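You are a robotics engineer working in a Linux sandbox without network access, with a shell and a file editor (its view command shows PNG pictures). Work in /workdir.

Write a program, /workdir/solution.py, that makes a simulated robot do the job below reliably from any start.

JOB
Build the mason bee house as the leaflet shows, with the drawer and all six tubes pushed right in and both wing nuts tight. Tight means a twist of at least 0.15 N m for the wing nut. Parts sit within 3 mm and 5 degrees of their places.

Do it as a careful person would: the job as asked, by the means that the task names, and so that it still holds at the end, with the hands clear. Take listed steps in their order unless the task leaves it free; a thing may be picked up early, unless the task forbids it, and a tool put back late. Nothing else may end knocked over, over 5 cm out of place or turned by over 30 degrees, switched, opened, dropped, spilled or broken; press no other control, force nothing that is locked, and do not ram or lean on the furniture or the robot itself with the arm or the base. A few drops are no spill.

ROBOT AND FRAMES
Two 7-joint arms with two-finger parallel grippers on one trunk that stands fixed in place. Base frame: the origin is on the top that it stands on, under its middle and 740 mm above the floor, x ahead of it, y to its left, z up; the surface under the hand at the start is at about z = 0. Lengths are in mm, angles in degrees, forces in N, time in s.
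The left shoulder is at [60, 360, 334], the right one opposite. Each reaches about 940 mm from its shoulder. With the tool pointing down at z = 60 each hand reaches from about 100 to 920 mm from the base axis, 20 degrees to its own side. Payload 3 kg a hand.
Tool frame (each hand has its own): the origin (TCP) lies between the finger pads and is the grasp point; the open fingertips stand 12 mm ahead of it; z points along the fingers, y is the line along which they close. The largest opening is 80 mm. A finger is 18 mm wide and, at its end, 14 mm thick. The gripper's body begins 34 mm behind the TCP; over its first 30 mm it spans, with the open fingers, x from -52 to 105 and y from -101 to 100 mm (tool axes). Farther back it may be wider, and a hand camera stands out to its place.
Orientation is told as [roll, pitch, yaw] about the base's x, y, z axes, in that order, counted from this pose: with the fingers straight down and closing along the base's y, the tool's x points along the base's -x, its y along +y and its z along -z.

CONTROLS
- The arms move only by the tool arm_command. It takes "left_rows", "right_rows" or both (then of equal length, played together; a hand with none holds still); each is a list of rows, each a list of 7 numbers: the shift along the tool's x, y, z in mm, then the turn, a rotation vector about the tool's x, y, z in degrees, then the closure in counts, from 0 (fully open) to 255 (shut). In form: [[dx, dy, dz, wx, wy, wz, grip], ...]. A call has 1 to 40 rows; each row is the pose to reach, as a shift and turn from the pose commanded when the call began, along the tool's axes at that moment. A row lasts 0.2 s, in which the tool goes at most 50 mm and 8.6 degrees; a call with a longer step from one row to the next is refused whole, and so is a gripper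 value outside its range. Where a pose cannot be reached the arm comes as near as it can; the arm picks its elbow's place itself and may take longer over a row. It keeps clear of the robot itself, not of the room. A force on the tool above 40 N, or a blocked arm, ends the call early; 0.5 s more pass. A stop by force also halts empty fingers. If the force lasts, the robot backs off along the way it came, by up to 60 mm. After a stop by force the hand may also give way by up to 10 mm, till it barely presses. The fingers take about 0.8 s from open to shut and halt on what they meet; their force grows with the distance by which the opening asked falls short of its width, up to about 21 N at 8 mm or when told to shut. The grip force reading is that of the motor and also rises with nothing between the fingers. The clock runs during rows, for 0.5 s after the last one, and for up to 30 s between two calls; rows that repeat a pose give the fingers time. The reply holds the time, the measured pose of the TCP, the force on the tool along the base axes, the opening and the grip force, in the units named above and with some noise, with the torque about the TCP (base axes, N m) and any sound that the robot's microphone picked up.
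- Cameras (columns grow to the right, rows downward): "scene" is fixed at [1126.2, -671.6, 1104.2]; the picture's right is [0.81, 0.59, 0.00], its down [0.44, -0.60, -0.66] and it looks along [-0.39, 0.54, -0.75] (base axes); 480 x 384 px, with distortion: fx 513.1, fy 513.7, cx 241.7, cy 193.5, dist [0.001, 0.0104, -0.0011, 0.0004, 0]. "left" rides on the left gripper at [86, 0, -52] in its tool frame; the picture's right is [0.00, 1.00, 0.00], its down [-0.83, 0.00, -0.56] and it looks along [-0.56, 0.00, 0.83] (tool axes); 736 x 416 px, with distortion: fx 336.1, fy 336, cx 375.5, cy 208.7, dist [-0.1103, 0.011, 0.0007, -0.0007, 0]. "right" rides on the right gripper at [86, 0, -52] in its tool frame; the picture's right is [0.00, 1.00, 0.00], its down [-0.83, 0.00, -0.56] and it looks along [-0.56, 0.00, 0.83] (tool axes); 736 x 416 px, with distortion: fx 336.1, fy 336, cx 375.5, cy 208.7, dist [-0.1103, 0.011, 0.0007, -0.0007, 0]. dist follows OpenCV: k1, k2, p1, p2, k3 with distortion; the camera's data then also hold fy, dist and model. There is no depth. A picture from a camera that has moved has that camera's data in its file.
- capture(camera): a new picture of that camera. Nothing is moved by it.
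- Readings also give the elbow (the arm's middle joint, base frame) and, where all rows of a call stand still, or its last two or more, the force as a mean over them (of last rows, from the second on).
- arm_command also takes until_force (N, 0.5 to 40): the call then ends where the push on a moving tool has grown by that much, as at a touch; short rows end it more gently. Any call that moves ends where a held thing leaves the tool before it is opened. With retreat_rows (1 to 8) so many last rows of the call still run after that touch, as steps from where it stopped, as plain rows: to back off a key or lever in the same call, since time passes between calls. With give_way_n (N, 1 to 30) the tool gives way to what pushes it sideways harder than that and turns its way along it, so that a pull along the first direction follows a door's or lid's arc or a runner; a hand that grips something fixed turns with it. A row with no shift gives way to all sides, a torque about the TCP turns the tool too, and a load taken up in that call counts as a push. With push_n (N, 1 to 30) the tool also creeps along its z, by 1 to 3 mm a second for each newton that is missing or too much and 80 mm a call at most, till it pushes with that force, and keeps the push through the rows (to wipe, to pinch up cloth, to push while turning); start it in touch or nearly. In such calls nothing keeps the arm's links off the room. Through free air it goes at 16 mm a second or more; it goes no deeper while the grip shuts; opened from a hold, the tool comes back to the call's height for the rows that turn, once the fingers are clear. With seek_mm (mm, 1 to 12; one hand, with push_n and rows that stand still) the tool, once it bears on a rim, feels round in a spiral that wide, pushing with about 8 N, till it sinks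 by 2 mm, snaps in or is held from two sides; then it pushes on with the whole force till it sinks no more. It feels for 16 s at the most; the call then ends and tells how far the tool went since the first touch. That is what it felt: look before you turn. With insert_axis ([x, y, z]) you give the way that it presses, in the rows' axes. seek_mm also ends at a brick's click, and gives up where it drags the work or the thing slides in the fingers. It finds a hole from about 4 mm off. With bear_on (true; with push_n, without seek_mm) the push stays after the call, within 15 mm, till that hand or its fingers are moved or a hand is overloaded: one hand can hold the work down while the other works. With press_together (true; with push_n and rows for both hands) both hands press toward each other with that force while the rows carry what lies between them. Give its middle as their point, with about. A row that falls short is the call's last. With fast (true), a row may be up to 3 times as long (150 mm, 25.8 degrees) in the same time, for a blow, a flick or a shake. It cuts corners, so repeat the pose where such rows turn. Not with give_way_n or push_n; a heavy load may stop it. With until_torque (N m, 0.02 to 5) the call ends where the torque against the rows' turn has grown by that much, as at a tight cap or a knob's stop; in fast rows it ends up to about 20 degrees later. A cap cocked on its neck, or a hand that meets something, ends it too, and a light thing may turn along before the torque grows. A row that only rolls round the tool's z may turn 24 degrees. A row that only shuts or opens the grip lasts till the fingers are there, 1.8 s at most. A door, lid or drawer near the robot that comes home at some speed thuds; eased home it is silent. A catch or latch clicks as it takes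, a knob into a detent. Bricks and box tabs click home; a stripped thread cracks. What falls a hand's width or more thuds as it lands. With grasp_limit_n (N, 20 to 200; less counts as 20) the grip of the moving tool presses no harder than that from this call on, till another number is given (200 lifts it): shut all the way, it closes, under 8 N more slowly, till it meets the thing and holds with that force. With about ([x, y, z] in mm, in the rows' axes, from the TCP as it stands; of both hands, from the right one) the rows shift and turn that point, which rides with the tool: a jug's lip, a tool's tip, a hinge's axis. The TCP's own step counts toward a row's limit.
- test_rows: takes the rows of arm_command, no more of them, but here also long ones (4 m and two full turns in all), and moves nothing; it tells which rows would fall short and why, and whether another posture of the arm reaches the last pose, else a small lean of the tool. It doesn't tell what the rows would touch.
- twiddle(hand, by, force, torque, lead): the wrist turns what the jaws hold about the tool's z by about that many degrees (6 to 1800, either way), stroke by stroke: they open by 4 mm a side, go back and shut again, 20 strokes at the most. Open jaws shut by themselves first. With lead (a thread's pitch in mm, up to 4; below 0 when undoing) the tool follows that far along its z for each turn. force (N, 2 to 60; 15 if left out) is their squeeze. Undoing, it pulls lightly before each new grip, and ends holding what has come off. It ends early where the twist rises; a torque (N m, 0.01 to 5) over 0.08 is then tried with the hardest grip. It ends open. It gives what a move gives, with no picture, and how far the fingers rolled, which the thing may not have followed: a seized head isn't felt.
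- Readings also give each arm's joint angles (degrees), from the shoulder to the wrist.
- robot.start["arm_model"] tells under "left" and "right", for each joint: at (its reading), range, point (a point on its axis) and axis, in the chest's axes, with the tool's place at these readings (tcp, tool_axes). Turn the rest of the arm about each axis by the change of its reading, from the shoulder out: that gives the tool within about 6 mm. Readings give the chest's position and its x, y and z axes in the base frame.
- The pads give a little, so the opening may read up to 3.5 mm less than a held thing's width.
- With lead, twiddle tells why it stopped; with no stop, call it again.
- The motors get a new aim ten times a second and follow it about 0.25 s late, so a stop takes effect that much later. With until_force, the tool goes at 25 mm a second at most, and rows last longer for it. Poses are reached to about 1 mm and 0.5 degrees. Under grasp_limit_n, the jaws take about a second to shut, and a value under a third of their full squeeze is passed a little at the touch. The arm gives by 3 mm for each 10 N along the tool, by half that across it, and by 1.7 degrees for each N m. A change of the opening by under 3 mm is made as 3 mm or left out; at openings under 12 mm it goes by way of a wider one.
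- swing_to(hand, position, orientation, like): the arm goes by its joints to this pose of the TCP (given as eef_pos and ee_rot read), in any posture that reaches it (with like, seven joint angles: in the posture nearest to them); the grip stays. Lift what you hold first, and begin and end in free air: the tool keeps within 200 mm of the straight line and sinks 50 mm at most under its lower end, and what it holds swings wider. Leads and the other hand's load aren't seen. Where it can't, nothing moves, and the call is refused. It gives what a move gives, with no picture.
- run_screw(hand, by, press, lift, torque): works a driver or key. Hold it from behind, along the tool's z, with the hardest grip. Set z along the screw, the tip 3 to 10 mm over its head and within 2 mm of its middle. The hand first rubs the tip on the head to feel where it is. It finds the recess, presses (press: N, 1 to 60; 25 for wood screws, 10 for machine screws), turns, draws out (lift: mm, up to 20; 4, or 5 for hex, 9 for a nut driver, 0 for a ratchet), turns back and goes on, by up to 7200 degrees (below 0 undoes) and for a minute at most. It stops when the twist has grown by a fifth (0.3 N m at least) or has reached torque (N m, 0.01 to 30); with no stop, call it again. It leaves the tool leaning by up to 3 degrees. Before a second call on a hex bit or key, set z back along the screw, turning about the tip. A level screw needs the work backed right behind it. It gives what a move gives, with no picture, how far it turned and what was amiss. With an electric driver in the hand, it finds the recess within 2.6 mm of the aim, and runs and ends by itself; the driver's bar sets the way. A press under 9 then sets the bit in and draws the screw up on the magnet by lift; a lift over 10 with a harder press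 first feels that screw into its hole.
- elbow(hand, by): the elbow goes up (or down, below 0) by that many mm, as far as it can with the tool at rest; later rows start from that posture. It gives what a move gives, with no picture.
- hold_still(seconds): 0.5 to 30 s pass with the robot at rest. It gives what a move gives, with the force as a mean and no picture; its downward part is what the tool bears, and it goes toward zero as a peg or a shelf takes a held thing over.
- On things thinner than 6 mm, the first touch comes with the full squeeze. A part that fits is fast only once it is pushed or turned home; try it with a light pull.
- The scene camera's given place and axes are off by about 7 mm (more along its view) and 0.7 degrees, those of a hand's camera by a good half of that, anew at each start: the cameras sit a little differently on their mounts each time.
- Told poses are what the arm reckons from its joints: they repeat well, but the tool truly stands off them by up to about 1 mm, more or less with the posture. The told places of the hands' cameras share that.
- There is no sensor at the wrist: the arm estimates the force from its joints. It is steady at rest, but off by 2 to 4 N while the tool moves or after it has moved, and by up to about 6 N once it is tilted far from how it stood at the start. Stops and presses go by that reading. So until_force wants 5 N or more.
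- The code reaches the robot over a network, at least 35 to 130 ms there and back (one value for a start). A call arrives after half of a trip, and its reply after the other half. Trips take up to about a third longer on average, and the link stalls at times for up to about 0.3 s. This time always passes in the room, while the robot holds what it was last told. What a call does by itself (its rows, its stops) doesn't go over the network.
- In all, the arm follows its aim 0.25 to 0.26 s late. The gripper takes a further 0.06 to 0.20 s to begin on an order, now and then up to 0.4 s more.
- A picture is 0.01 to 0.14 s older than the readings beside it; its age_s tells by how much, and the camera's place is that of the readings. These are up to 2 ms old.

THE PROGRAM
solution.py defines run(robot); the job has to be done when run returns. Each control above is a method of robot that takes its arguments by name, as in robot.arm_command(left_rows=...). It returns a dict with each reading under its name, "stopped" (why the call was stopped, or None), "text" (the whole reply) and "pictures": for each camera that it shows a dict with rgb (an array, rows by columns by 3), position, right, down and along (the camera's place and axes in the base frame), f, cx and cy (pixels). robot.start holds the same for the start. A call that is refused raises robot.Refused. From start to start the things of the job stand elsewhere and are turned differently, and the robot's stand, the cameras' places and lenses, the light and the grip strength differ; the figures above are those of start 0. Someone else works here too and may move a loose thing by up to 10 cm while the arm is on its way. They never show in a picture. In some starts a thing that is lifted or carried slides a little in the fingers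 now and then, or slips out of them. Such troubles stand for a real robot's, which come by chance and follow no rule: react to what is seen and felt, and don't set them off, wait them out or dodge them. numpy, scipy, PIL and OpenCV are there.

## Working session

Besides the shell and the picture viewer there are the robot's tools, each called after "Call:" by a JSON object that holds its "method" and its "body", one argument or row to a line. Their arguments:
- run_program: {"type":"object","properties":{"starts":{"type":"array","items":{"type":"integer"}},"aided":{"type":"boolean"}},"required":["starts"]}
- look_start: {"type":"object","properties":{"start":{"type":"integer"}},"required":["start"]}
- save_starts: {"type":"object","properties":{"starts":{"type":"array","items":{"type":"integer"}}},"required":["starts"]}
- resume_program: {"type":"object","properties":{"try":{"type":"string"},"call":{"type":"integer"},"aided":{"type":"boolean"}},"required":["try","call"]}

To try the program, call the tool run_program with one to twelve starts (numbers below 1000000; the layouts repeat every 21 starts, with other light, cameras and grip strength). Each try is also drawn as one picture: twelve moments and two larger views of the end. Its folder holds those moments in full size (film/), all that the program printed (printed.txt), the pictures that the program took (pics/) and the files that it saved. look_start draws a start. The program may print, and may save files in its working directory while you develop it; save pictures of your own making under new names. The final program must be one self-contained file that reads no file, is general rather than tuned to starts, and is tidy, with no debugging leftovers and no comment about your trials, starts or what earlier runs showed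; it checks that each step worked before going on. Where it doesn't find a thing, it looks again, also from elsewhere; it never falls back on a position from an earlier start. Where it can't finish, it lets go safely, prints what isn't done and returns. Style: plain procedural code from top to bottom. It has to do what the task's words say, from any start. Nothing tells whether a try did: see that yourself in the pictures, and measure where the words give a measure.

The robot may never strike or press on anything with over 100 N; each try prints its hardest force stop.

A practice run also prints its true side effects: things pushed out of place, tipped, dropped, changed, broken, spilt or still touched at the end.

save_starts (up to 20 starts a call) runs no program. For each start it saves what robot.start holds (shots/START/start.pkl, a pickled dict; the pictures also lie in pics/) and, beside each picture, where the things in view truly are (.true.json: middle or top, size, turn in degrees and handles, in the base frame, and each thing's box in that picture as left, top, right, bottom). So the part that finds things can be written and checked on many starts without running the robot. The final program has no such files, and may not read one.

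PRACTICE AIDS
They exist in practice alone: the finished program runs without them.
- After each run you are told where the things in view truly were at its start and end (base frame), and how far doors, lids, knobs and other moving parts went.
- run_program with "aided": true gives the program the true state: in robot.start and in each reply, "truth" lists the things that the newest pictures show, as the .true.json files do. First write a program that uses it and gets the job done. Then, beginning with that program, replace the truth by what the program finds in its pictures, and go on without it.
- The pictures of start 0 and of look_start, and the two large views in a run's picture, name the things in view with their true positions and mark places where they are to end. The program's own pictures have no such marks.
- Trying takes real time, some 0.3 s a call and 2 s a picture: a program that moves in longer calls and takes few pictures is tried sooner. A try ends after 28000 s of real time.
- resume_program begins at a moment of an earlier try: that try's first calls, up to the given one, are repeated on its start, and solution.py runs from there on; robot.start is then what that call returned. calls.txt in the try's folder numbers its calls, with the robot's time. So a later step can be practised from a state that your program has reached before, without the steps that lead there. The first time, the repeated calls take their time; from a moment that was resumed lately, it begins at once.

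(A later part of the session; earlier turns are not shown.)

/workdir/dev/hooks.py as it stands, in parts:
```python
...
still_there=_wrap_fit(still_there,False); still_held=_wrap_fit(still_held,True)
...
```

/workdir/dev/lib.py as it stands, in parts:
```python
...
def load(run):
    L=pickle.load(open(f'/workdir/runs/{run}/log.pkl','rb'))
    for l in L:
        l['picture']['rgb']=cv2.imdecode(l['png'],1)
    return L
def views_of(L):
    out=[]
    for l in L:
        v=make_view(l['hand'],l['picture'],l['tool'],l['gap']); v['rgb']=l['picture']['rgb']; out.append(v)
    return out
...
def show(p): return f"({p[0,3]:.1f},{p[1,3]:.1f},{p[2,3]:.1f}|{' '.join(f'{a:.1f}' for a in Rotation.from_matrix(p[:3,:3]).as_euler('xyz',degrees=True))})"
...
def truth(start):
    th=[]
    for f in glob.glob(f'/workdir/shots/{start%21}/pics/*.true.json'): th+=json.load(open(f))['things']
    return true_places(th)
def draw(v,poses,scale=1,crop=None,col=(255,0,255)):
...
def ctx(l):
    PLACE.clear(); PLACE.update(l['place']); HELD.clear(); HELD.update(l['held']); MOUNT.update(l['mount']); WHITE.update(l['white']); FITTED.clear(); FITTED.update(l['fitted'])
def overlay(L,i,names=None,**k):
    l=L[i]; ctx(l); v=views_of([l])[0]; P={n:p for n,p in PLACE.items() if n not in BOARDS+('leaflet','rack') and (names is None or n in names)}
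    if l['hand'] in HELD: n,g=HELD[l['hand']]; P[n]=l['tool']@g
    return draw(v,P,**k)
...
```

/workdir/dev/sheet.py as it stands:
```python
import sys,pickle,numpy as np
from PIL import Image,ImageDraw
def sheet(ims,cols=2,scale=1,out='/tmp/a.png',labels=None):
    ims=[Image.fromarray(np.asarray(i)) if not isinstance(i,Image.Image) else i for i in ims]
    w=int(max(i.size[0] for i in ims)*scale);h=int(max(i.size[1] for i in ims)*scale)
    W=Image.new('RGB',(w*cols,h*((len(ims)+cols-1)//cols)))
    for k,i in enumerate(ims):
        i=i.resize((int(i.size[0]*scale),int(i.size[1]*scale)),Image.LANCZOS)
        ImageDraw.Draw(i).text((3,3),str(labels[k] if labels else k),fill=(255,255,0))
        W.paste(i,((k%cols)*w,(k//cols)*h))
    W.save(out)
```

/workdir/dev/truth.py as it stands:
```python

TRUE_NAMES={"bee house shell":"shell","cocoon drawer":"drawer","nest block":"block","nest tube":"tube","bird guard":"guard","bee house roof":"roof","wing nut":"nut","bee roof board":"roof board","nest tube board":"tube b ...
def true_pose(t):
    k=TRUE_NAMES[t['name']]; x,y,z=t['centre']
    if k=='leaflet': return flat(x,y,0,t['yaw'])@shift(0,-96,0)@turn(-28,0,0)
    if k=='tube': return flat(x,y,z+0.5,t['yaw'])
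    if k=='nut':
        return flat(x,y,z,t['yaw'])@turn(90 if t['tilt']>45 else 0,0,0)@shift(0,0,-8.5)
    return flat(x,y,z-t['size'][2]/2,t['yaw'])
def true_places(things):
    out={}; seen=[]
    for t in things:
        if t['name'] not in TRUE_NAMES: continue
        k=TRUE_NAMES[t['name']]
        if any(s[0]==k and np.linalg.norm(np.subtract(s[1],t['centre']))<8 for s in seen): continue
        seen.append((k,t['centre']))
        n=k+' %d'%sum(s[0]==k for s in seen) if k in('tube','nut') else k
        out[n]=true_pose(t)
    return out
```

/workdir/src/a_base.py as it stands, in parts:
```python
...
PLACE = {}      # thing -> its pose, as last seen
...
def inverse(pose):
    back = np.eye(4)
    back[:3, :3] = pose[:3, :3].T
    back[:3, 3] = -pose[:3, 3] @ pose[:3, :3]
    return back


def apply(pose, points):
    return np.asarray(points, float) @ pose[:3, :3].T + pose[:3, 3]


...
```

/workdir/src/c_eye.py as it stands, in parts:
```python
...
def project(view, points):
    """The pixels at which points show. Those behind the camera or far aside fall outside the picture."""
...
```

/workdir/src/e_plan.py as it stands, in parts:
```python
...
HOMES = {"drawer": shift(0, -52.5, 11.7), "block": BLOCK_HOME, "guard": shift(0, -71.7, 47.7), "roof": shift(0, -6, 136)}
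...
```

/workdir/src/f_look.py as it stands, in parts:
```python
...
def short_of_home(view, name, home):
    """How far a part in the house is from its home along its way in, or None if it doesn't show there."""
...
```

View /tmp/o.png

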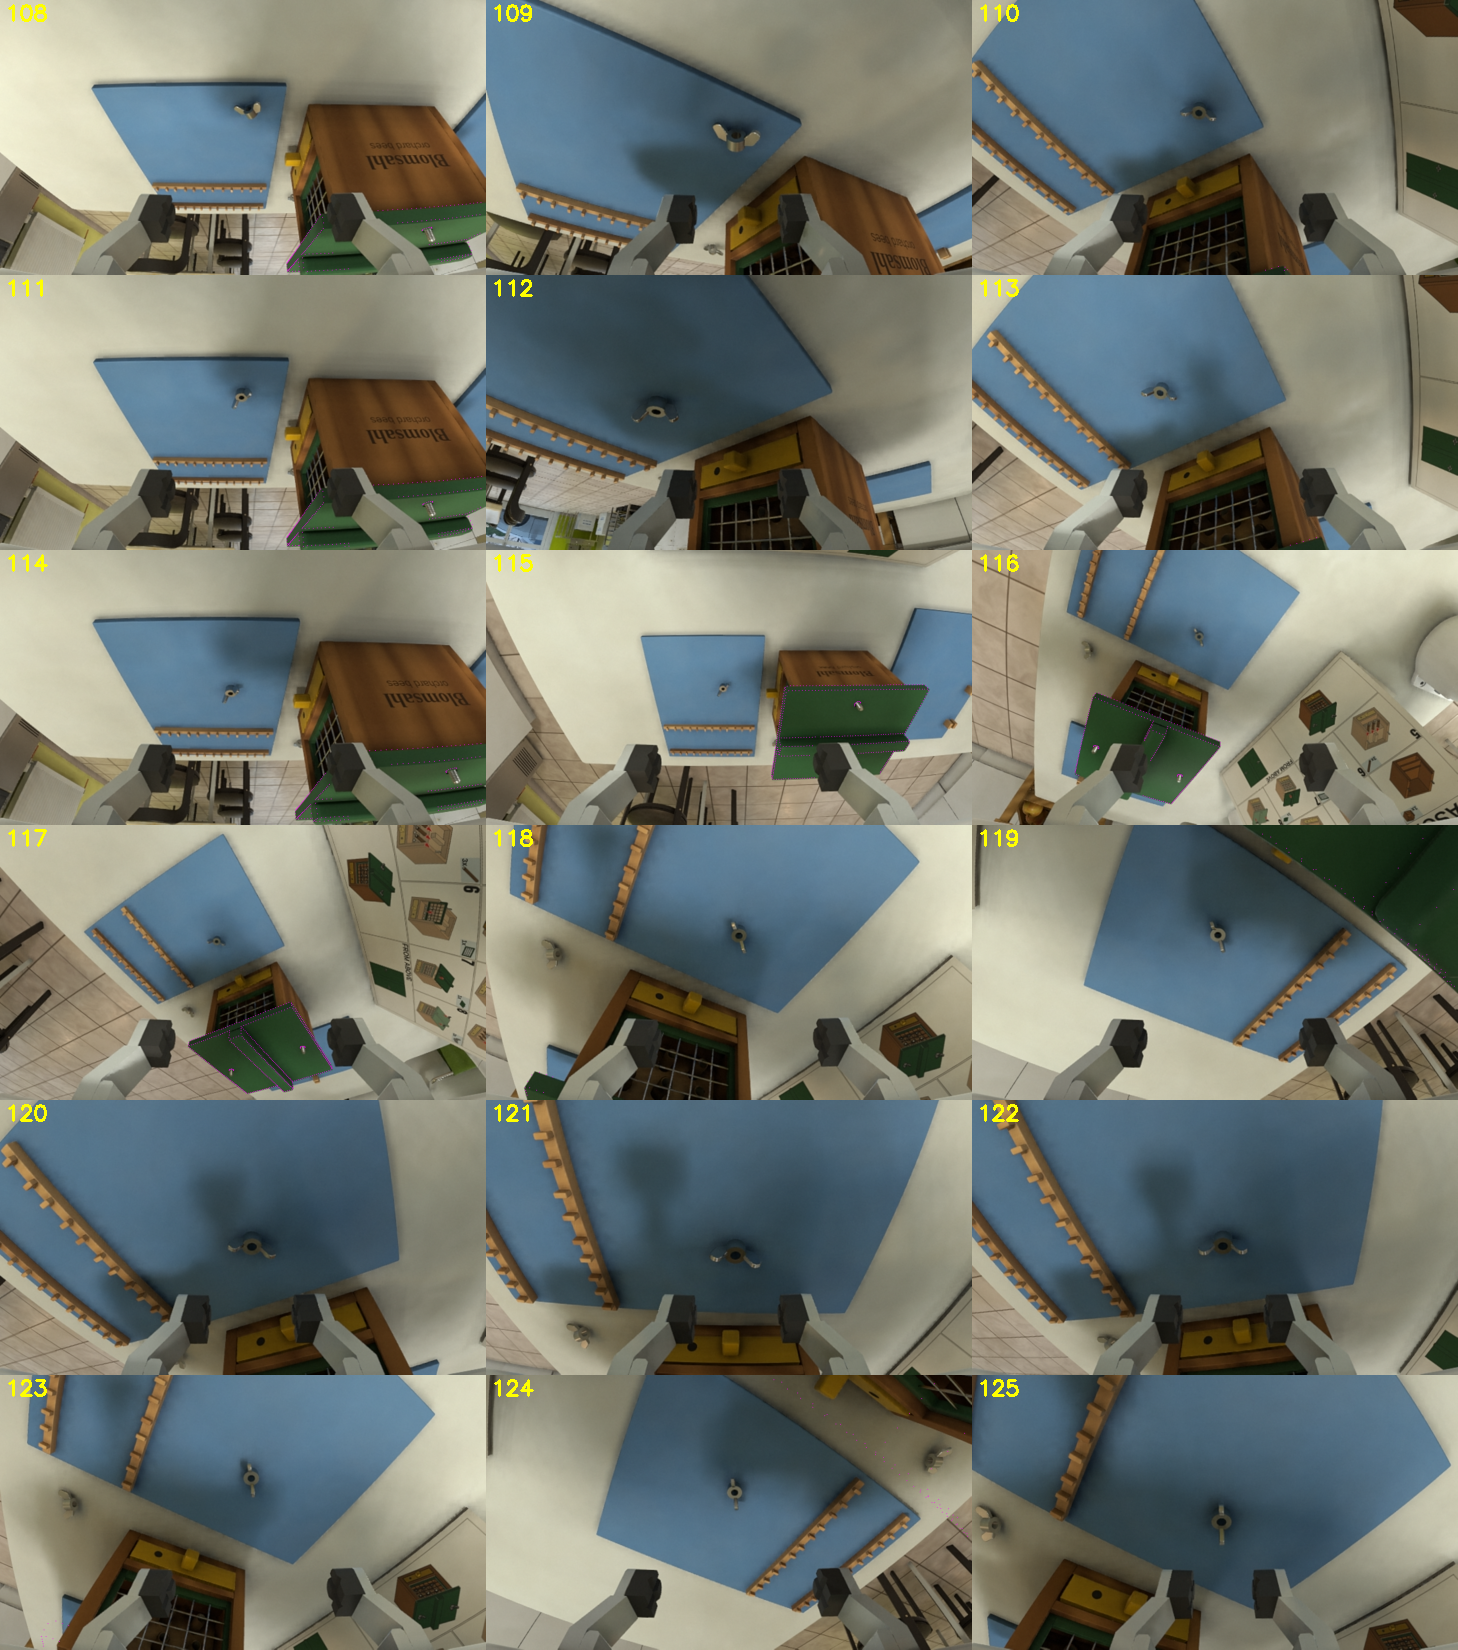

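```bash
cd /workdir && sed -n 1,40p runs/045_start155/full.txt | cut -c1-150; awk '{n=substr($1,2)+0; if(n>=112&&n<=152) print}' runs/045_start155/moves.txt | cut -c1-260; echo; sed -n 25,50p runs/045_start163/full.txt | cut -c1-150;  awk '{n=substr($1,2)+0; if(n>=155&&n<=200) print}' runs/045_start163/moves.txt | cut -c1-260
```

```text
  v6-7 nut 1 r14 (356.2,-172.6,6.9|90.0 0.0 -40.8) 0.39 0.62
  v8-9 nut 2 r14 (484.1,-173.7,14.9|90.0 0.0 -44.5) 0.48 0.70
MARK survey call=42 t=82.2
  v10 drawer (-0.2,-0.3,-0.4|-0.1 0.0 0.1) 0.84
  v11 held drawer (0.1,-0.2,1.2|-0.5 0.6 0.6) 0.78
  v12 held drawer (0.3,-0.3,0.6|-0.3 0.1 0.3) 0.75
  v12 shell (-0.5,0.8,-0.8|0.0 0.0 0.3) 0.79
  v13 held drawer (0.2,-0.4,0.6|-0.3 0.2 0.3) 0.74
  v13 shell (-0.1,0.1,-0.0|0.0 0.0 0.0) 0.78
  v14 held drawer (-0.4,0.5,-0.2|0.7 0.2 -0.3) 0.82
  v14 shell (-0.3,0.1,0.0|-0.0 -0.0 0.0) 0.66
enter(left,drawer) -> True c82
  v15 drawer (-0.1,2.6,-0.2|0.1 -0.1 -0.4) 0.83
  v16 shell (0.8,2.3,-0.1|-0.0 -0.0 -0.3) 0.76
push_in(left,drawer) = 1.3 c94
MARK drawer call=94 t=162.3
plan_place shell (507.4,-29.5,-0.2|-0.0 0.0 -72.9) -> (496.8,-57.1,0.0|0.0 0.0 14.9) right lift 10 3s
  v17 shell (-0.6,-0.0,0.4|0.0 -0.0 -0.1) 0.87
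  v18 shell (0.3,0.8,0.4|-0.0 -0.0 0.1) 0.84
move(shell,right) -> True c115
  v19 block (0.4,-0.0,-0.0|0.3 -0.2 -0.0) 0.79
  v20 held block (0.0,0.3,0.2|0.0 -0.1 -0.1) 0.78
travel(left) -> False c134
line_up(left,block) -> False c134
bring(left,block) -> False c134
  v21 shell (-1.2,2.0,-0.7|-0.0 0.0 -0.8) 0.90
  v22 held block (0.2,-0.3,0.1|-0.4 -0.1 -0.0) 0.88
  v23 held block (0.1,-0.0,-0.2|0.2 -0.1 -0.0) 0.79
  v23 shell (0.1,-0.7,0.1|0.0 -0.0 0.0) 0.84
line_up(left,block) -> False c145
bring(left,block) -> False c145
put_back left block c145
travel(left) -> False c145
travel(left) -> False c147
fell_in(left,block) -> False c152
find(block) -> False c156
find(block) -> False c198
find_again(block) -> False c198
c112 arm_c r True [477.7, 17.4, 117.4] [0.2, -0.5, -165.0] q[21, 23, 20, 124, -14, 35, -144] F[-2.0, -1.1, 0.9] g34.0  []
c113 arm_c r True [477.2, 17.1, 162.6] [0.2, -0.5, -165.0] q[20, 18, 23, 124, -10, 41, -146] F[-1.1, -0.8, -0.5] g34.0  []
c116 arm_c l True [399.9, 449.5, 419.5] [0.0, -0.1, 0.0] q[-16, -38, 1, 141, 1, 77, -15] F[0.9, 1.1, 1.2] g38.1  []
c117 swing r True [399.9, -449.4, 420.0] [0.1, -0.1, -0.2] q[-17, -38, 2, 141, 1, 77, -16] F[-3.5, 0.7, -0.6] g34.0 [-16, -38, 1, 141, 1, 77, -15] []
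c118 arm_c l True [399.9, 449.5, 419.5] [0.0, -0.1, 0.0] q[-16, -38, 1, 141, 0, 77, -15] F[0.9, 1.1, 1.2] g38.1  []
c119 swing l True [348.3, 560.6, 419.3] [-0.1, 0.1, 19.8] q[-35, -38, 0, 141, 0, 77, -15] F[1.5, 1.1, 0.2] g38.1 [-36, -38, 1, 141, 0, 77, -15] []
c120 swing l True [591.0, -203.2, 139.9] [1.0, 5.8, -147.3] q[47, 53, 2, 66, -8, 59, -96] F[1.8, 3.2, 0.9] g38.1 [48, 53, 0, 66, -6, 59, -96] []
c121 swing l True [365.7, -351.0, 140.4] [1.0, 5.8, -167.0] q[66, 53, 2, 66, -9, 60, -95] F[1.8, 2.3, 1.4] g38.1 [68, 53, 0, 66, -6, 59, -96] []
c124 arm_c l True [366.2, -350.4, 114.0] [1.5, 5.8, -167.4] q[66, 55, 2, 66, -9, 56, -95] F[1.2, 0.9, 2.3] g38.1  []
c126 arm_c l True [365.5, -350.5, 112.5] [1.3, 6.1, -167.0] q[66, 55, 2, 66, -9, 57, -94] F[1.9, 1.7, 2.0] g38.1  []
c128 arm_c l True [366.9, -350.1, 114.2] [1.3, 6.0, -167.0] q[66, 55, 2, 66, -9, 57, -95] F[1.7, 1.9, 1.6] g38.1  []
c130 arm_c l True [365.3, -350.2, 85.6] [1.3, 5.7, -167.3] q[66, 58, 3, 66, -10, 54, -95] F[1.5, 1.4, 0.3] g38.1  []
c131 arm_c l True [365.8, -350.2, 85.8] [1.4, 5.8, -167.3] q[66, 58, 3, 66, -9, 54, -95] F[1.9, 2.0, 0.0] g17.8  []
c132 arm_c l True [365.5, -349.9, 115.4] [1.3, 5.7, -167.3] q[66, 55, 3, 66, -10, 57, -95] F[1.2, 1.7, -3.5] g17.8  []
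c135 swing l True [399.7, 450.5, 420.1] [0.3, 0.0, 0.1] q[-16, -38, 1, 141, 0, 77, -15] F[2.0, 2.4, -2.8] g17.8 [-16, -38, 1, 141, 0, 77, -15] []
c136 arm_c r True [545.4, -240.0, 168.3] [-0.6, 58.0, -75.6] q[-13, 20, 10, 125, 54, 72, 37] F[1.5, -2.5, 0.3] g34.0  []
c141 arm_c r True [399.9, -450.8, 419.9] [0.1, -0.1, 0.2] q[-15, -38, 0, 141, 0, 77, -15] F[-2.5, 0.6, -1.6] g34.0  []
c142 swing l True [491.0, -35.7, 278.2] [-0.3, 0.3, -75.9] q[40, 10, 3, 114, 0, 56, -33] F[0.5, 2.2, -3.9] g17.8 [42, 10, 0, 114, 0, 56, -33] []
c143 arm_c l True [490.1, -36.9, 253.3] [-0.2, 0.3, -75.9] q[40, 11, 3, 116, -1, 53, -33] F[0.3, 1.3, -2.5] g17.8  []
c146 arm_c l True [490.2, -37.0, 277.1] [-0.3, 0.3, -75.9] q[40, 10, 3, 114, -1, 56, -33] F[-0.1, 3.0, -1.7] g17.8  []
c147 swing l True [399.4, 450.4, 420.0] [0.1, -0.1, 0.0] q[-16, -38, 1, 141, 0, 77, -15] F[1.6, 0.9, -2.6] g17.8 [-16, -38, 1, 141, 0, 77, -15] []
c148 arm_c l True [399.8, 449.8, 301.9] [0.1, -0.1, 0.0] q[-15, -34, 0, 156, 0, 58, -15] F[2.3, 0.9, -2.1] g17.8  []
c149 arm_c l True [399.3, 449.5, 182.4] [0.1, -0.1, 0.0] q[-15, -18, 0, 164, 0, 34, -15] F[0.6, 3.7, -3.1] g17.8  []
c150 arm_c l True [399.3, 449.5, 85.6] [0.1, 0.0, 0.0] q[-15, 2, 0, 165, 0, 13, -14] F[0.8, 1.3, -2.3] g17.8  []
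c151 arm_c l True [399.2, 449.5, 85.7] [0.1, -0.1, 0.0] q[-15, 2, 0, 165, 0, 13, -14] F[1.2, 1.1, 0.3] g37.8  []
c152 arm_c l True [399.5, 448.9, 130.6] [0.1, -0.1, 0.0] q[-15, -8, 0, 165, 0, 23, -14] F[1.2, 1.6, -0.3] g37.8  []

  v18 held drawer (-0.3,0.7,0.7|0.6 0.7 -0.6) 0.81
  v18 shell (0.2,0.4,0.1|-0.0 -0.0 -0.2) 0.69
enter(left,drawer) -> True c120
  v19 drawer (0.4,1.9,-0.2|0.1 -0.1 -0.2) 0.80
  v20 shell (-0.4,1.9,-0.6|-0.0 -0.0 -0.3) 0.69
push_in(left,drawer) = 0.8 c132
MARK drawer call=132 t=214.2
plan_place shell (511.6,-22.3,-0.5|-0.0 -0.0 83.6) -> (496.6,-57.6,0.0|0.0 0.0 14.9) right lift 10 3s
  v21 shell (0.0,0.2,0.3|0.0 0.0 0.0) 0.87
  v22 shell (1.0,1.8,-0.4|-0.0 0.1 0.2) 0.92
move(shell,right) -> True c152
  v23 block (1.2,0.8,0.3|0.0 0.0 0.1) 0.85
  v24 held block (-0.7,-0.3,0.4|0.1 -0.1 0.2) 0.87
travel(left) -> False c171
line_up(left,block) -> False c171
bring(left,block) -> False c171
travel(left) -> False c171
put_back left block c171
fell_in(left,block) -> False c175
find(block) -> False c179
find_again(block) -> True c221
  v37 block (1.1,0.5,0.9|0.1 0.0 0.1) 0.83
  v38 held block (0.1,-0.1,0.3|0.2 -0.1 0.2) 0.89
  v39 held block (0.0,0.0,-0.1|-0.2 -0.0 -0.0) 0.90
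  v39 shell (-0.2,-0.0,0.3|0.0 -0.1 -0.3) 1.00
  v40 held block (-0.0,0.1,0.0|0.0 0.0 0.0) 0.84
c155 arm_c l True [400.4, 450.2, 420.8] [0.2, -0.1, 0.1] q[-16, -38, 1, 141, 1, 77, -15] F[-0.1, 1.4, 0.2] g37.8  []
c156 swing l True [349.0, 561.1, 420.6] [0.1, 0.0, 20.3] q[-35, -38, 0, 141, 0, 77, -14] F[-0.7, 1.2, -0.3] g37.8 [-36, -38, 1, 141, 1, 77, -15] []
c157 swing l True [598.0, -199.6, 141.3] [6.3, -1.1, -60.2] q[46, 54, 3, 65, -9, 59, -8] F[-0.9, 0.0, 0.9] g37.8 [47, 53, 0, 65, -7, 59, -10] []
c158 swing l True [374.2, -350.0, 140.9] [6.2, -1.0, -80.5] q[66, 54, 2, 65, -8, 59, -9] F[-0.4, 1.3, 0.4] g37.8 [67, 53, 0, 65, -7, 59, -10] []
c161 arm_c l True [375.7, -348.5, 113.9] [6.2, -1.0, -80.4] q[66, 56, 2, 65, -8, 57, -9] F[0.2, 0.5, 0.8] g37.8  []
c163 arm_c l True [375.5, -348.6, 114.3] [6.2, -1.0, -80.4] q[66, 56, 2, 65, -8, 57, -9] F[0.0, 0.4, 0.7] g37.8  []
c165 arm_c l True [375.6, -348.6, 114.3] [6.2, -1.0, -80.4] q[66, 56, 2, 65, -8, 57, -9] F[0.0, 0.4, 0.6] g37.8  []
c167 arm_c l True [375.1, -348.9, 85.2] [6.2, -1.0, -80.4] q[66, 58, 2, 65, -9, 55, -8] F[-0.6, 0.7, 0.8] g37.8  []
c168 arm_c l True [374.7, -349.6, 85.5] [6.2, -1.5, -80.1] q[66, 58, 2, 65, -9, 54, -8] F[0.0, 0.1, 1.6] g17.9  []
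c169 arm_c l True [375.0, -349.0, 115.7] [6.3, -1.3, -80.0] q[66, 55, 2, 66, -9, 56, -8] F[-0.6, 0.5, -2.9] g17.9  []
c172 arm_c l True [374.9, -348.7, 130.2] [6.3, -1.4, -80.0] q[66, 54, 2, 66, -9, 58, -8] F[-0.4, 0.4, -2.8] g17.9  []
c173 arm_c l True [374.7, -349.3, 86.4] [6.3, -1.4, -80.0] q[66, 58, 2, 65, -9, 54, -8] F[-0.9, 1.1, -2.7] g17.9  []
c174 arm_c l True [374.5, -349.6, 86.1] [5.8, -1.6, -80.0] q[66, 58, 2, 65, -9, 54, -8] F[0.4, 1.7, 0.1] g37.8  []
c175 arm_c l True [374.7, -349.8, 130.5] [5.8, -1.6, -80.0] q[66, 54, 3, 66, -9, 58, -8] F[-0.4, -0.9, -0.5] g37.8  []
c176 arm_c r True [400.0, -449.9, 419.8] [0.1, 0.1, -0.1] q[-14, -38, 0, 141, 0, 77, -14] F[-0.1, -0.2, -1.8] g80.0  []
c177 arm_c l True [374.6, -349.7, 130.5] [5.8, -1.6, -80.0] q[66, 54, 3, 66, -9, 58, -8] F[0.0, -0.5, 0.5] g80.0  []
c178 arm_c r True [400.0, -449.9, 419.8] [0.1, 0.1, -0.1] q[-14, -38, 0, 141, 0, 77, -14] F[-0.1, -0.1, -1.8] g80.0  []
c179 arm_c l True [374.7, -349.7, 130.5] [5.8, -1.6, -80.0] q[66, 54, 3, 66, -9, 58, -8] F[0.1, -0.6, 0.4] g80.0  []
c180 arm_c l True [374.7, -349.7, 130.5] [5.8, -1.6, -80.0] q[66, 54, 3, 66, -9, 58, -8] F[0.1, -0.5, 0.5] g80.0  []
c181 swing l True [527.6, 230.2, 357.9] [0.0, 23.8, -0.1] q[15, 3, -1, 109, 5, 92, 12] F[-0.3, 0.7, -0.7] g80.0 [13, 3, 1, 109, 5, 92, 12] []
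c184 arm_c l True [480.5, 142.9, 358.3] [-0.3, 23.7, -90.1] q[25, -6, 10, 121, -18, 80, -50] F[0.2, 0.6, 1.4] g80.0  []
c187 arm_c l True [480.0, 199.6, 357.7] [-0.1, 23.9, 31.3] q[13, -8, 1, 122, 17, 83, 40] F[0.1, -0.9, 0.3] g80.0  []
c188 arm_c l True [479.9, 226.9, 357.5] [0.2, 23.9, 90.3] q[6, -22, 3, 140, 28, 61, 85] F[-1.0, 0.0, 1.0] g80.0  []
c191 arm_c l True [437.3, 330.6, 357.7] [0.0, 24.0, 0.0] q[11, -15, -6, 129, 0, 90, 5] F[0.8, -0.5, 0.0] g80.0  []
c194 arm_c l True [459.1, 19.0, 357.0] [0.3, 23.9, -45.1] q[29, 11, 13, 99, -4, 95, -2] F[1.4, 0.0, 1.8] g80.0  []
c197 arm_c l True [601.1, 219.0, 357.0] [0.0, 23.8, -45.1] q[16, 15, 3, 93, -11, 94, -25] F[-0.2, 0.4, 1.2] g80.0  []
c200 swing l True [399.8, 450.0, 420.7] [-0.2, -0.1, 0.1] q[-16, -38, 1, 141, 1, 77, -16] F[0.2, -0.1, 0.7] g80.0 [-17, -38, 1, 141, 1, 77, -16] []
```

```bash
cd /workdir && cat > /tmp/a.py <<'E'
exec(open('/workdir/dev/lib.py').read())
L=load('045_start155')
for i in (0,6,10,19,20): 
    P=L[i]['place']; print(i,[(n,show(P[n])) for n in ('block','tube board','drawer') if n in P])
print(show(truth(155)['block']),show(truth(163)['block']))
M=load('045_start163')
ims=[overlay(L,3,['block']),overlay(L,19,['block']),overlay(M,23,['block']),overlay(M,37,['block'])]
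im=np.vstack([np.hstack(ims[i:i+2]) for i in (0,2)])
cv2.imwrite('/tmp/o.png',im[...,::-1])
E
python /tmp/a.py; cat dev/mock.py; cat dev/mocks.sh
```

```text
0 []
6 [('block', '(374.5,-349.9,6.0|5.6 -1.2 -77.2)'), ('tube board', '(545.0,-274.6,0.0|0.1 -0.1 89.9)'), ('drawer', '(670.6,198.9,8.5|0.0 0.0 -96.9)')]
10 [('block', '(374.5,-349.9,6.0|5.6 -1.2 -77.2)'), ('tube board', '(545.0,-274.6,0.0|0.1 -0.1 89.9)'), ('drawer', '(670.6,198.9,8.5|0.0 0.0 -96.9)')]
19 [('block', '(374.5,-349.9,6.0|5.6 -1.2 -77.2)'), ('tube board', '(545.0,-274.6,0.0|0.1 -0.1 89.9)'), ('drawer', '(510.4,-106.9,12.1|-0.0 -0.0 15.0)')]
20 [('tube board', '(545.0,-274.6,0.0|0.1 -0.1 89.9)'), ('drawer', '(510.4,-106.9,12.1|-0.0 -0.0 15.0)')]
(371.0,-350.0,6.0|0.0 0.0 -77.0) (379.0,-349.0,7.0|0.0 0.0 10.0)
"""Kinematic mock: python dev/mock.py EVENTS START...   (start = layout + 21*seed; EVENTS: letters m(over) s(lip) x(miss) or -)"""
import os; os.environ['OMP_NUM_THREADS']=os.environ['OPENBLAS_NUM_THREADS']='1'
exec(open('/workdir/dev/lib.py').read())
import traceback,signal,re
def late(*a): raise TimeoutError
signal.signal(signal.SIGALRM,late)
cv2.setNumThreads(1)
EV=sys.argv[1]; V=os.environ.get('V')
TRUE={}; IN={}; TH={}; Q={}; GAP={}; S={}; NOTES=[]
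def xy(p): return f"({p[0,3]:.0f},{p[1,3]:.0f},{yaw_of(p):.0f})"
def note(t):
    if V: print('   ',S['calls'],t)
    if not NOTES or NOTES[-1]!=t: NOTES.append(t)
def sync():
    for n,l in IN.items(): TRUE[n]=TRUE['shell']@l
    for h,(n,g) in TH.items(): TRUE[n]=forward(h,Q[h])[0]@g
def readings(stop=None):
    r={'stopped':stop,'time_s':0}
    for h in HANDS:
        p=forward(h,Q[h])[0]
        r[h+'_eef_pos']=p[:3,3].tolist(); r[h+'_ee_rot']=Rotation.from_matrix((p@inverse(DOWN))[:3,:3]).as_euler('xyz',degrees=True).tolist()
        r[h+'_joint angles']=Q[h].tolist(); r[h+'_finger_gap']=GAP[h]; r[h+'_wrist_torque']=[0,0,0]
    return r
def watch(h):
    sync(); keep=dict(PLACE); PLACE.clear(); PLACE.update(TRUE)
    if h in TH:
        n=TH[h][0]; PLACE.pop(n)
        if n=='shell':
            for k in IN: PLACE.pop(k)
    t=forward(h,Q[h])[0]; who=S.get('doing')
    d=distances(apply(t,HAND_SKIN)).min()
    if d<1.5 and (who!='push_in' or S.get('free')): note(f'!body {h} {who}')
    if arm_room(h,Q[h],Q[other(h)])<-14: note(f'!arm {h} {who}')
    if S.get('free'):
        if distances(apply(t,skin(finger_boxes(GAP[h]),10))).min()<0.3: note(f'!fingers {h} {who}')
        if h in TH and distances(apply(t@TH[h][1],shape_of(TH[h][0])['skin'])).min()<0.5: note(f'!load {h} {who}')
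    PLACE.clear(); PLACE.update(keep)
def free_spot(n,p):
    keep=dict(PLACE); PLACE.clear(); PLACE.update(TRUE); pts=apply(p,shape_of(n)['skin'])
    g=ground_at(pts); ok=g.min()==g.max() and distances(pts,(n,*BOARDS,*(IN if n=='shell' else ()))).min()>3 and np.abs(apply(inverse(TRUE['tube board']),pts)[:,1]+10-(50 if n in NUTS else 0)).max()<(215 if n in NUTS else 175)
    z=g.max(); PLACE.clear(); PLACE.update(keep); return ok,z
def drop(n,p,far,rng):
    for k in range(200):
        a=rng.uniform(0,6.3); r=rng.uniform(0,far+k/3); st=(turn(0,0,rng.uniform(0,360))@(LYING if rng.random()<0.6 else np.eye(4))) if n in NUTS else shift(0,0,6.5) if n in TUBES else np.eye(4)
        q=flat(p[0,3]+r*np.cos(a),p[1,3]+r*np.sin(a),0,yaw_of(p)+rng.uniform(-25,25))@st
        ok,z=free_spot(n,q)
        if ok: TRUE[n]=raised(q,z); sync(); note(f'*{n} to {xy(TRUE[n])}'); return True
def pushing(h):
    e=apply(inverse(TRUE['shell'])@forward(h,Q[h])[0],FINGER_EDGE[:3,3])
    for n in list(IN):
        if kind_of(n) in PUSHES:
            pt=apply(IN[n],PUSHES[kind_of(n)][0]); d=e[1]-pt[1]
            if np.hypot(*(e-pt)[[0,2]])<8 and 0<d<10:
                home=(HOMES['drawer'] if n=='drawer' else BLOCK_HOME@TUBE_HOMES[TUBES.index(n)])[1,3]-(11 if n==S['snug'] and not HOLDING else 0)
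                go=np.clip(home-IN[n][1,3],0,d); IN[n]=shift(0,go,0)@IN[n]
                k=(d-go)*(0.2 if HOLDING else 1.3)
                TRUE['shell']=TRUE['shell']@flat(0,k,0,k*e[0]/34*0.25)
                if HOLDING and d>go: return True
class Mock:
    class Refused(Exception): pass
    def event(s,h):
        S['calls']+=1; rng=S['rng']
        if 'm' in EV and S['calls']>45 and S.get('free') and rng.random()<0.008:
            n=rng.choice([n for n in ('shell','drawer','block','roof',*NUTS) if n not in IN and all(n!=k for k,_ in TH.values())] or ['shell'])
            if not HOLDING and (n!='shell' or not IN): drop(n,TRUE[n],100,rng)
        if 'n' in EV and h in TH and TH[h][0] in NUTS and S.get('free') and rng.random()<0.25 and S.setdefault('nd',0)<3:
            S['nd']+=1; n,_=TH.pop(h); GAP[h]=0
            assert drop(n,TRUE['shell'],230,rng); return 'left the tool'
        if 's' in EV and h in TH and TH[h][0] not in ('shell','guard') and S.get('free') and rng.random()<0.04:
            n,_=TH.pop(h); GAP[h]=0
            assert drop(n,TRUE[n],40,rng); return 'left the tool'
    def hold_still(s,seconds): S['calls']+=1; return readings()
    def swing_to(s,hand,position,orientation,like):
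        p=shift(*position); p[:3,:3]=Rotation.from_euler('xyz',orientation,degrees=True).as_matrix(); p=p@DOWN
        b=solve(hand,p,np.array(like),0); a=Q[hand]
        if b is None: raise s.Refused()
        stops=np.linspace(a,b,int(np.abs(b-a).max()/4)+3); T=np.array([forward(hand,j)[0][:3,3] for j in stops])
        u=T[-1]-T[0]; k=np.clip((T-T[0])@u/max(u@u,1e-9),0,1)
        if np.linalg.norm(T-T[0]-k[:,None]*u,axis=1).max()>200 or T[:,2].min()<min(T[0,2],T[-1,2])-50: note('refused'); raise s.Refused()
        for j in stops: Q[hand]=j; watch(hand)
        return readings(s.event(hand))
    def arm_command(s,left_rows=None,right_rows=None,about=None,**o):
        h='left' if left_rows else 'right'; base=forward(h,Q[h])[0]; last=np.eye(4)
        for r in left_rows or right_rows:
            st=shift(*r[:3])@turn(*r[3:6]); d,a=apart(last,st); last=st
            if d>50 or a>(24 if not np.any(np.round(r[:2]+r[3:5],6)) else 8.6): note(f'!row too long {d:.0f} {a:.0f}'); raise s.Refused()
            if d>0 or a>0:
                j=solve(h,base@st,Q[h],0)
                if j is None:
                    if 'until_force' not in o or S.get('doing')!='push_in': note(f'short {h} {S.get("doing")}')
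                    break
                if 'until_force' in o and h in TH and S.get('doing') in('move','put_back') and apply(base@st@TH[h][1],shape_of(TH[h][0])['skin'])[:,2].min()<-1: return readings('force')
                if 'until_force' in o and S.get('doing')=='take' and (base@st)[2,3]<S['floor']: return readings('force')
                Q[h]=j; watch(h)
                if GAP[h]==0 and 'until_force' in o and pushing(h): return readings('force')
            g=80*(1-r[6]/255)
            if r[6]==255 and GAP[h]>1 and h not in TH and S.get('target') and apart(TRUE[S['target'][0]],PLACE[S['target'][0]])[0]<4:
                n,w=S['target']; n='shell' if n=='roof' and n in FITTED else n; IN.pop(n,None); TRUE[n]=PLACE[n]; TH[h]=n,inverse(forward(h,Q[h])[0])@TRUE[n]; GAP[h]=w
            elif h in TH and r[6]<255:
                sync(); n,_=TH.pop(h); GAP[h]=g; l=inverse(TRUE['shell'])@TRUE[n]
                if n!='shell' and S.get('doing') not in ('put_back','move') and abs(l[0,3])<90 and abs(l[1,3])<110 and l[2,3]>9: IN[n]=l
            elif h not in TH: GAP[h]=g
        sync(); return readings(s.event(h))
def look(hand): S['calls']+=2; S['looks']+=1; return {'hand':hand,'tool':tool_of(hand),'gap':gap_of(hand)}
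def noisy(p): r=S['rng'].normal(0,0.25,3); return shift(r[0],r[1],0)@p
def same(n):
    t=TRUE[n]
    if n in TUBES and n in PLACE and t[:3,1]@PLACE[n][:3,1]<0: TRUE[n]=t=t@turn(0,0,180)
    return t
def still_there(view,n):
    if n in TH.get('left',())[:1]+TH.get('right',())[:1]: return False
    d,a=apart(same(n),PLACE[n])
    if d<(5 if n in NUTS else 24) and a<9: put(n,noisy(TRUE[n])); return True
    note(f'lost {n}'); return False
def still_held(view,freedom=None):
    h=view['hand']
    if h in TH: HELD[h]=TH[h]
    return h in TH
def find(views,n,centre,reach):
    if views and np.all(np.abs(apply(TRUE[n],shape_of(n)['middle'])[:2]-centre)<reach): put(n,noisy(TRUE[n])); return True
    return False
def nut_at(views,n,spot,reach,rises=(0,),enough=0):
    ok=np.abs(apply(TRUE[n],(0,0,8.5))[:2]-spot[:2]).max()<reach+2
    if ok: put(n,noisy(TRUE[n]))
    return ok
def nut_spots(views,centre,reach,count,margin): return [np.r_[apply(TRUE[n],(0,0,8.5))[:2],8] for n in NUTS if n not in PLACE and np.all(np.abs(TRUE[n][:2,3]-centre)<reach)]
def candidates(views,n,*a): return [(TRUE[n],1)]
def adjust(views,poses,*a,**k): return dict(poses)
def fit(views,n,p,*a,**k): return p,1
def table_tint(v): return 0
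def short_of_home(view,n,home):
    PLACE[n]=TRUE[n]; return (TRUE['shell']@home)[:3,3]@(TRUE['shell'][:3,:3]@way_in(n))-TRUE[n][:3,3]@(TRUE['shell'][:3,:3]@way_in(n)) if n in IN else None
def stroke(hand,start,twists):
    roll(hand,180); S['strokes']+=1
    if S['strokes']%3==0:
        for n in NUTS:
            if n in IN: IN[n][2,3]=146.5
        sync(); return True
def tag(name,**kw):
    f=globals()[name]
    def g(*a,**k):
        old={x:S.get(x) for x in ('doing','free','target')}
        if name=='travel': S['free']=True
        else: S['doing']=name
        if name=='take': S['target']=a[1],a[2][1]; S['floor']=(PLACE[a[1]]@a[2][0])[2,3]-1
        if name=='enter' and 'x' in EV and S['rng'].random()<0.15:
            settle(a[0],carried(a[0],on_way(a[1],a[2],0))); TRUE['shell']=TRUE['shell']@flat(0,6*bool(way_in(a[1])[1]),0,S['rng'].normal(0,1.5)); sync(); aim(a[0],7); r=False; S.update(old); return r
        t=time.process_time(); r=f(*a,**k); t=time.process_time()-t; S.update(old)
        txt=f"{name}({','.join(x for x in a if isinstance(x,str))})"
        if name=='plan_place': note(f"{txt}{r and xy(r[0])}{'%.0fs'%t if t>8 else ''}")
        elif name in FAILS and (r is None or isinstance(r,(bool,np.bool_)) and not r):
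            note(f"{txt} failed"+(f" in {old['doing']}" if name=='travel' else ''))
            if name=='travel' and V:
                h,g_=a; j=solve(h,g_,spare=2); print('  FROM',show(tool_of(h)),np.round(joints_of(h)),'%.0f'%way_room(h,joints_of(h)),'TO',show(g_),j is not None and (np.round(j),'%.0f'%way_room(h,j)))
                pickle.dump((dict(PLACE),dict(FITTED),dict(HELD),ROBOT['now'],h,g_),open('/tmp/travel.pkl','wb'))
        elif V: print('     ',S['calls'],txt)
        return r
    globals()[name]=g
FAILS=('travel','take','move','line_up','enter','push_in','set_on','turn_down','check_house','find_again','arrange','build_in','seat')
for n in FAILS+('plan_place','put_back','steady','stand_up','back_up','release','let_go','front_view','views_round','overviews'): 
    if n!='let_go': tag(n)
def trial(start):
    for t in (TRUE,IN,TH,S,NOTES): t.clear()
    rng=np.random.default_rng(start); setup(start%21); TRUE.update(PLACE); TRUE['stand']=TRUE['guard']
    if start>20:
        for n in ('shell','drawer','block',*NUTS):
            if n in TRUE: TRUE[n]=flat(*TRUE[n][:2,3]+rng.normal(0,0.7,2),0,rng.normal(0,0.5))@shift(*-TRUE[n][:2,3],0)@TRUE[n]
    if 'nut 2' not in TRUE: TRUE['nut 2']=(flat(356.5,-99.9,0,141)@LYING if start%21==1 else flat(520,-100,8,30)@LYING)
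    st=pickle.load(open(f'/workdir/shots/{start%21}/start.pkl','rb'))
    S.update(calls=0,looks=0,strokes=0,rng=rng,snug=rng.choice(TUBES))
    for h in HANDS: Q[h]=np.array(st[h+'_joint angles']); GAP[h]=80
    m=Mock(); m.start={**st,**readings()}; t=time.process_time()
    _s=survey
    def sv():
        r=_s(); tb=[TRUE[n] for n in TUBES]
        for n in TUBES: TRUE[n]=min(tb,key=lambda p:apart(p,PLACE[n])[0])
        return r
    globals()['survey']=sv
    out=sys.stdout; import io; buf=io.StringIO()
    try:
        if not V: sys.stdout=buf
        signal.alarm(300)
        run(m)
    except Exception: NOTES.insert(0,' '.join(traceback.format_exc()[-900:].replace('^','').replace('~','').split())[-330:])
    finally: sys.stdout=out; globals()['survey']=_s
    print(f"{start}/{start%21} {buf.getvalue().strip()[:24]} c{S['calls']} {time.process_time()-t:.0f}s end{xy(TRUE['shell'])} | "+'; '.join(n for n in NOTES[:45] if not re.search('failed in (stand|set)|^set_on|^arrange|refused',n)),flush=True)
    if len(FITTED)<12: pickle.dump((dict(PLACE),dict(FITTED),dict(TRUE)),open(f'/tmp/fail{start}.pkl','wb'))
for s in sys.argv[2:]: trial(int(s))
#!/bin/bash
# usage: mocks.sh EVENTS start...
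ev=$1; shift; rm -f /tmp/mock.txt
printf '%s\n' "$@" | xargs -P 2 -I{} sh -c "python /workdir/dev/mock.py $ev {} >> /tmp/mock.txt 2>&1"
sort -n /tmp/mock.txt | sed 's/The bee house is built\./OK/; s/plan_place//g' | cut -c1-${W:-420}
```

View /tmp/o.png

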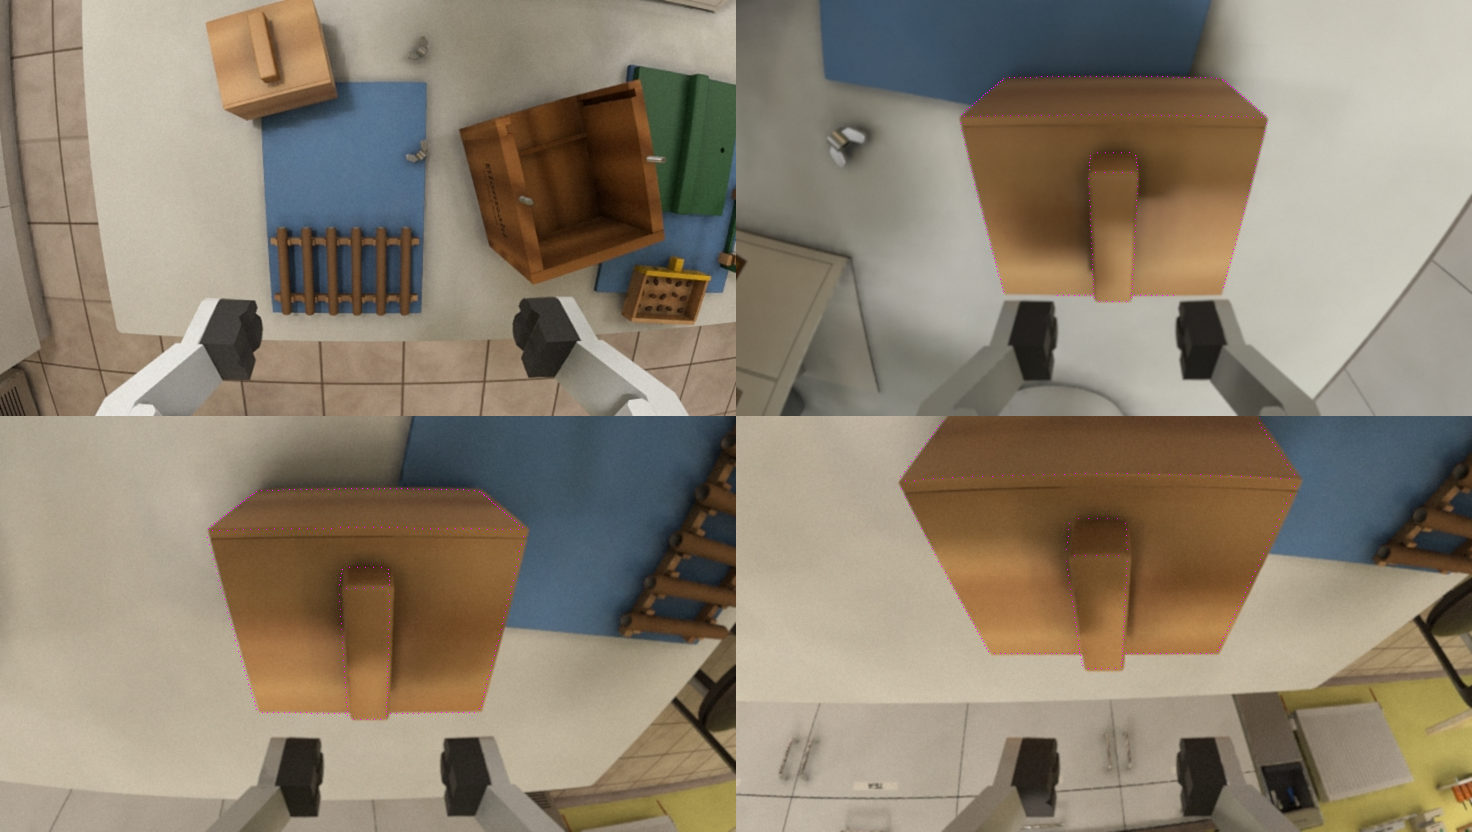

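```bash
cd /workdir && cp -r src /tmp/src_bak9 && grep -H "short_of_home(guard)" runs/04[345]*/full.txt | sed 's/runs.//; s/.full.txt:short_of_home(guard) =//; s/ c[0-9]*//' | tr '\n' ';'; cat > /tmp/a.py <<'E'
exec(open('/workdir/dev/lib.py').read())
L=load('045_start161')
ims=[]
for i in (78,81):
    l=L[i]; ctx(l); v=views_of([l])[0]; PLACE.pop('guard',None)
    still_there(v,'shell'); home=PLACE['shell']@HOMES['guard']
    print(short_of_home(v,'guard',HOMES['guard']), show(inverse(home)@PLACE['guard']))
    c=project(v,apply(home,(0,0,50)))
    ims.append(np.hstack([draw(v,{'guard':p},scale=3,crop=(c[0]-125,c[1]-80,250,160)) for p in (home,PLACE['guard'])]))
cv2.imwrite('/tmp/o.png',np.vstack(ims)[...,::-1])
E
python /tmp/a.py
```

```text
044_start146 -2.8;044_start147 -0.1;044_start148 2.1;044_start149 -3.5;044_start150 -2.4;044_start151 -2.3;044_start152 -3.1;045_start154 4.2;045_start154 4.0;045_start154 1.5;045_start156 3.6;045_start156 2.1;045_start159 3.6;045_start159 0.3;045_start161 5.3;045_start161 5.6;045_start161 5.3;045_start161 6.0;045_start163 3.1;045_start163 1.0;045_start165 1.9;045_start166 3.0;045_start166 1.5;045_start167 1.6;5.322852661061128 (-2.0,-0.2,3.2|0.5 1.8 0.4)
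5.972497776383134 (1.9,0.2,3.5|0.7 -2.1 -1.0)
```

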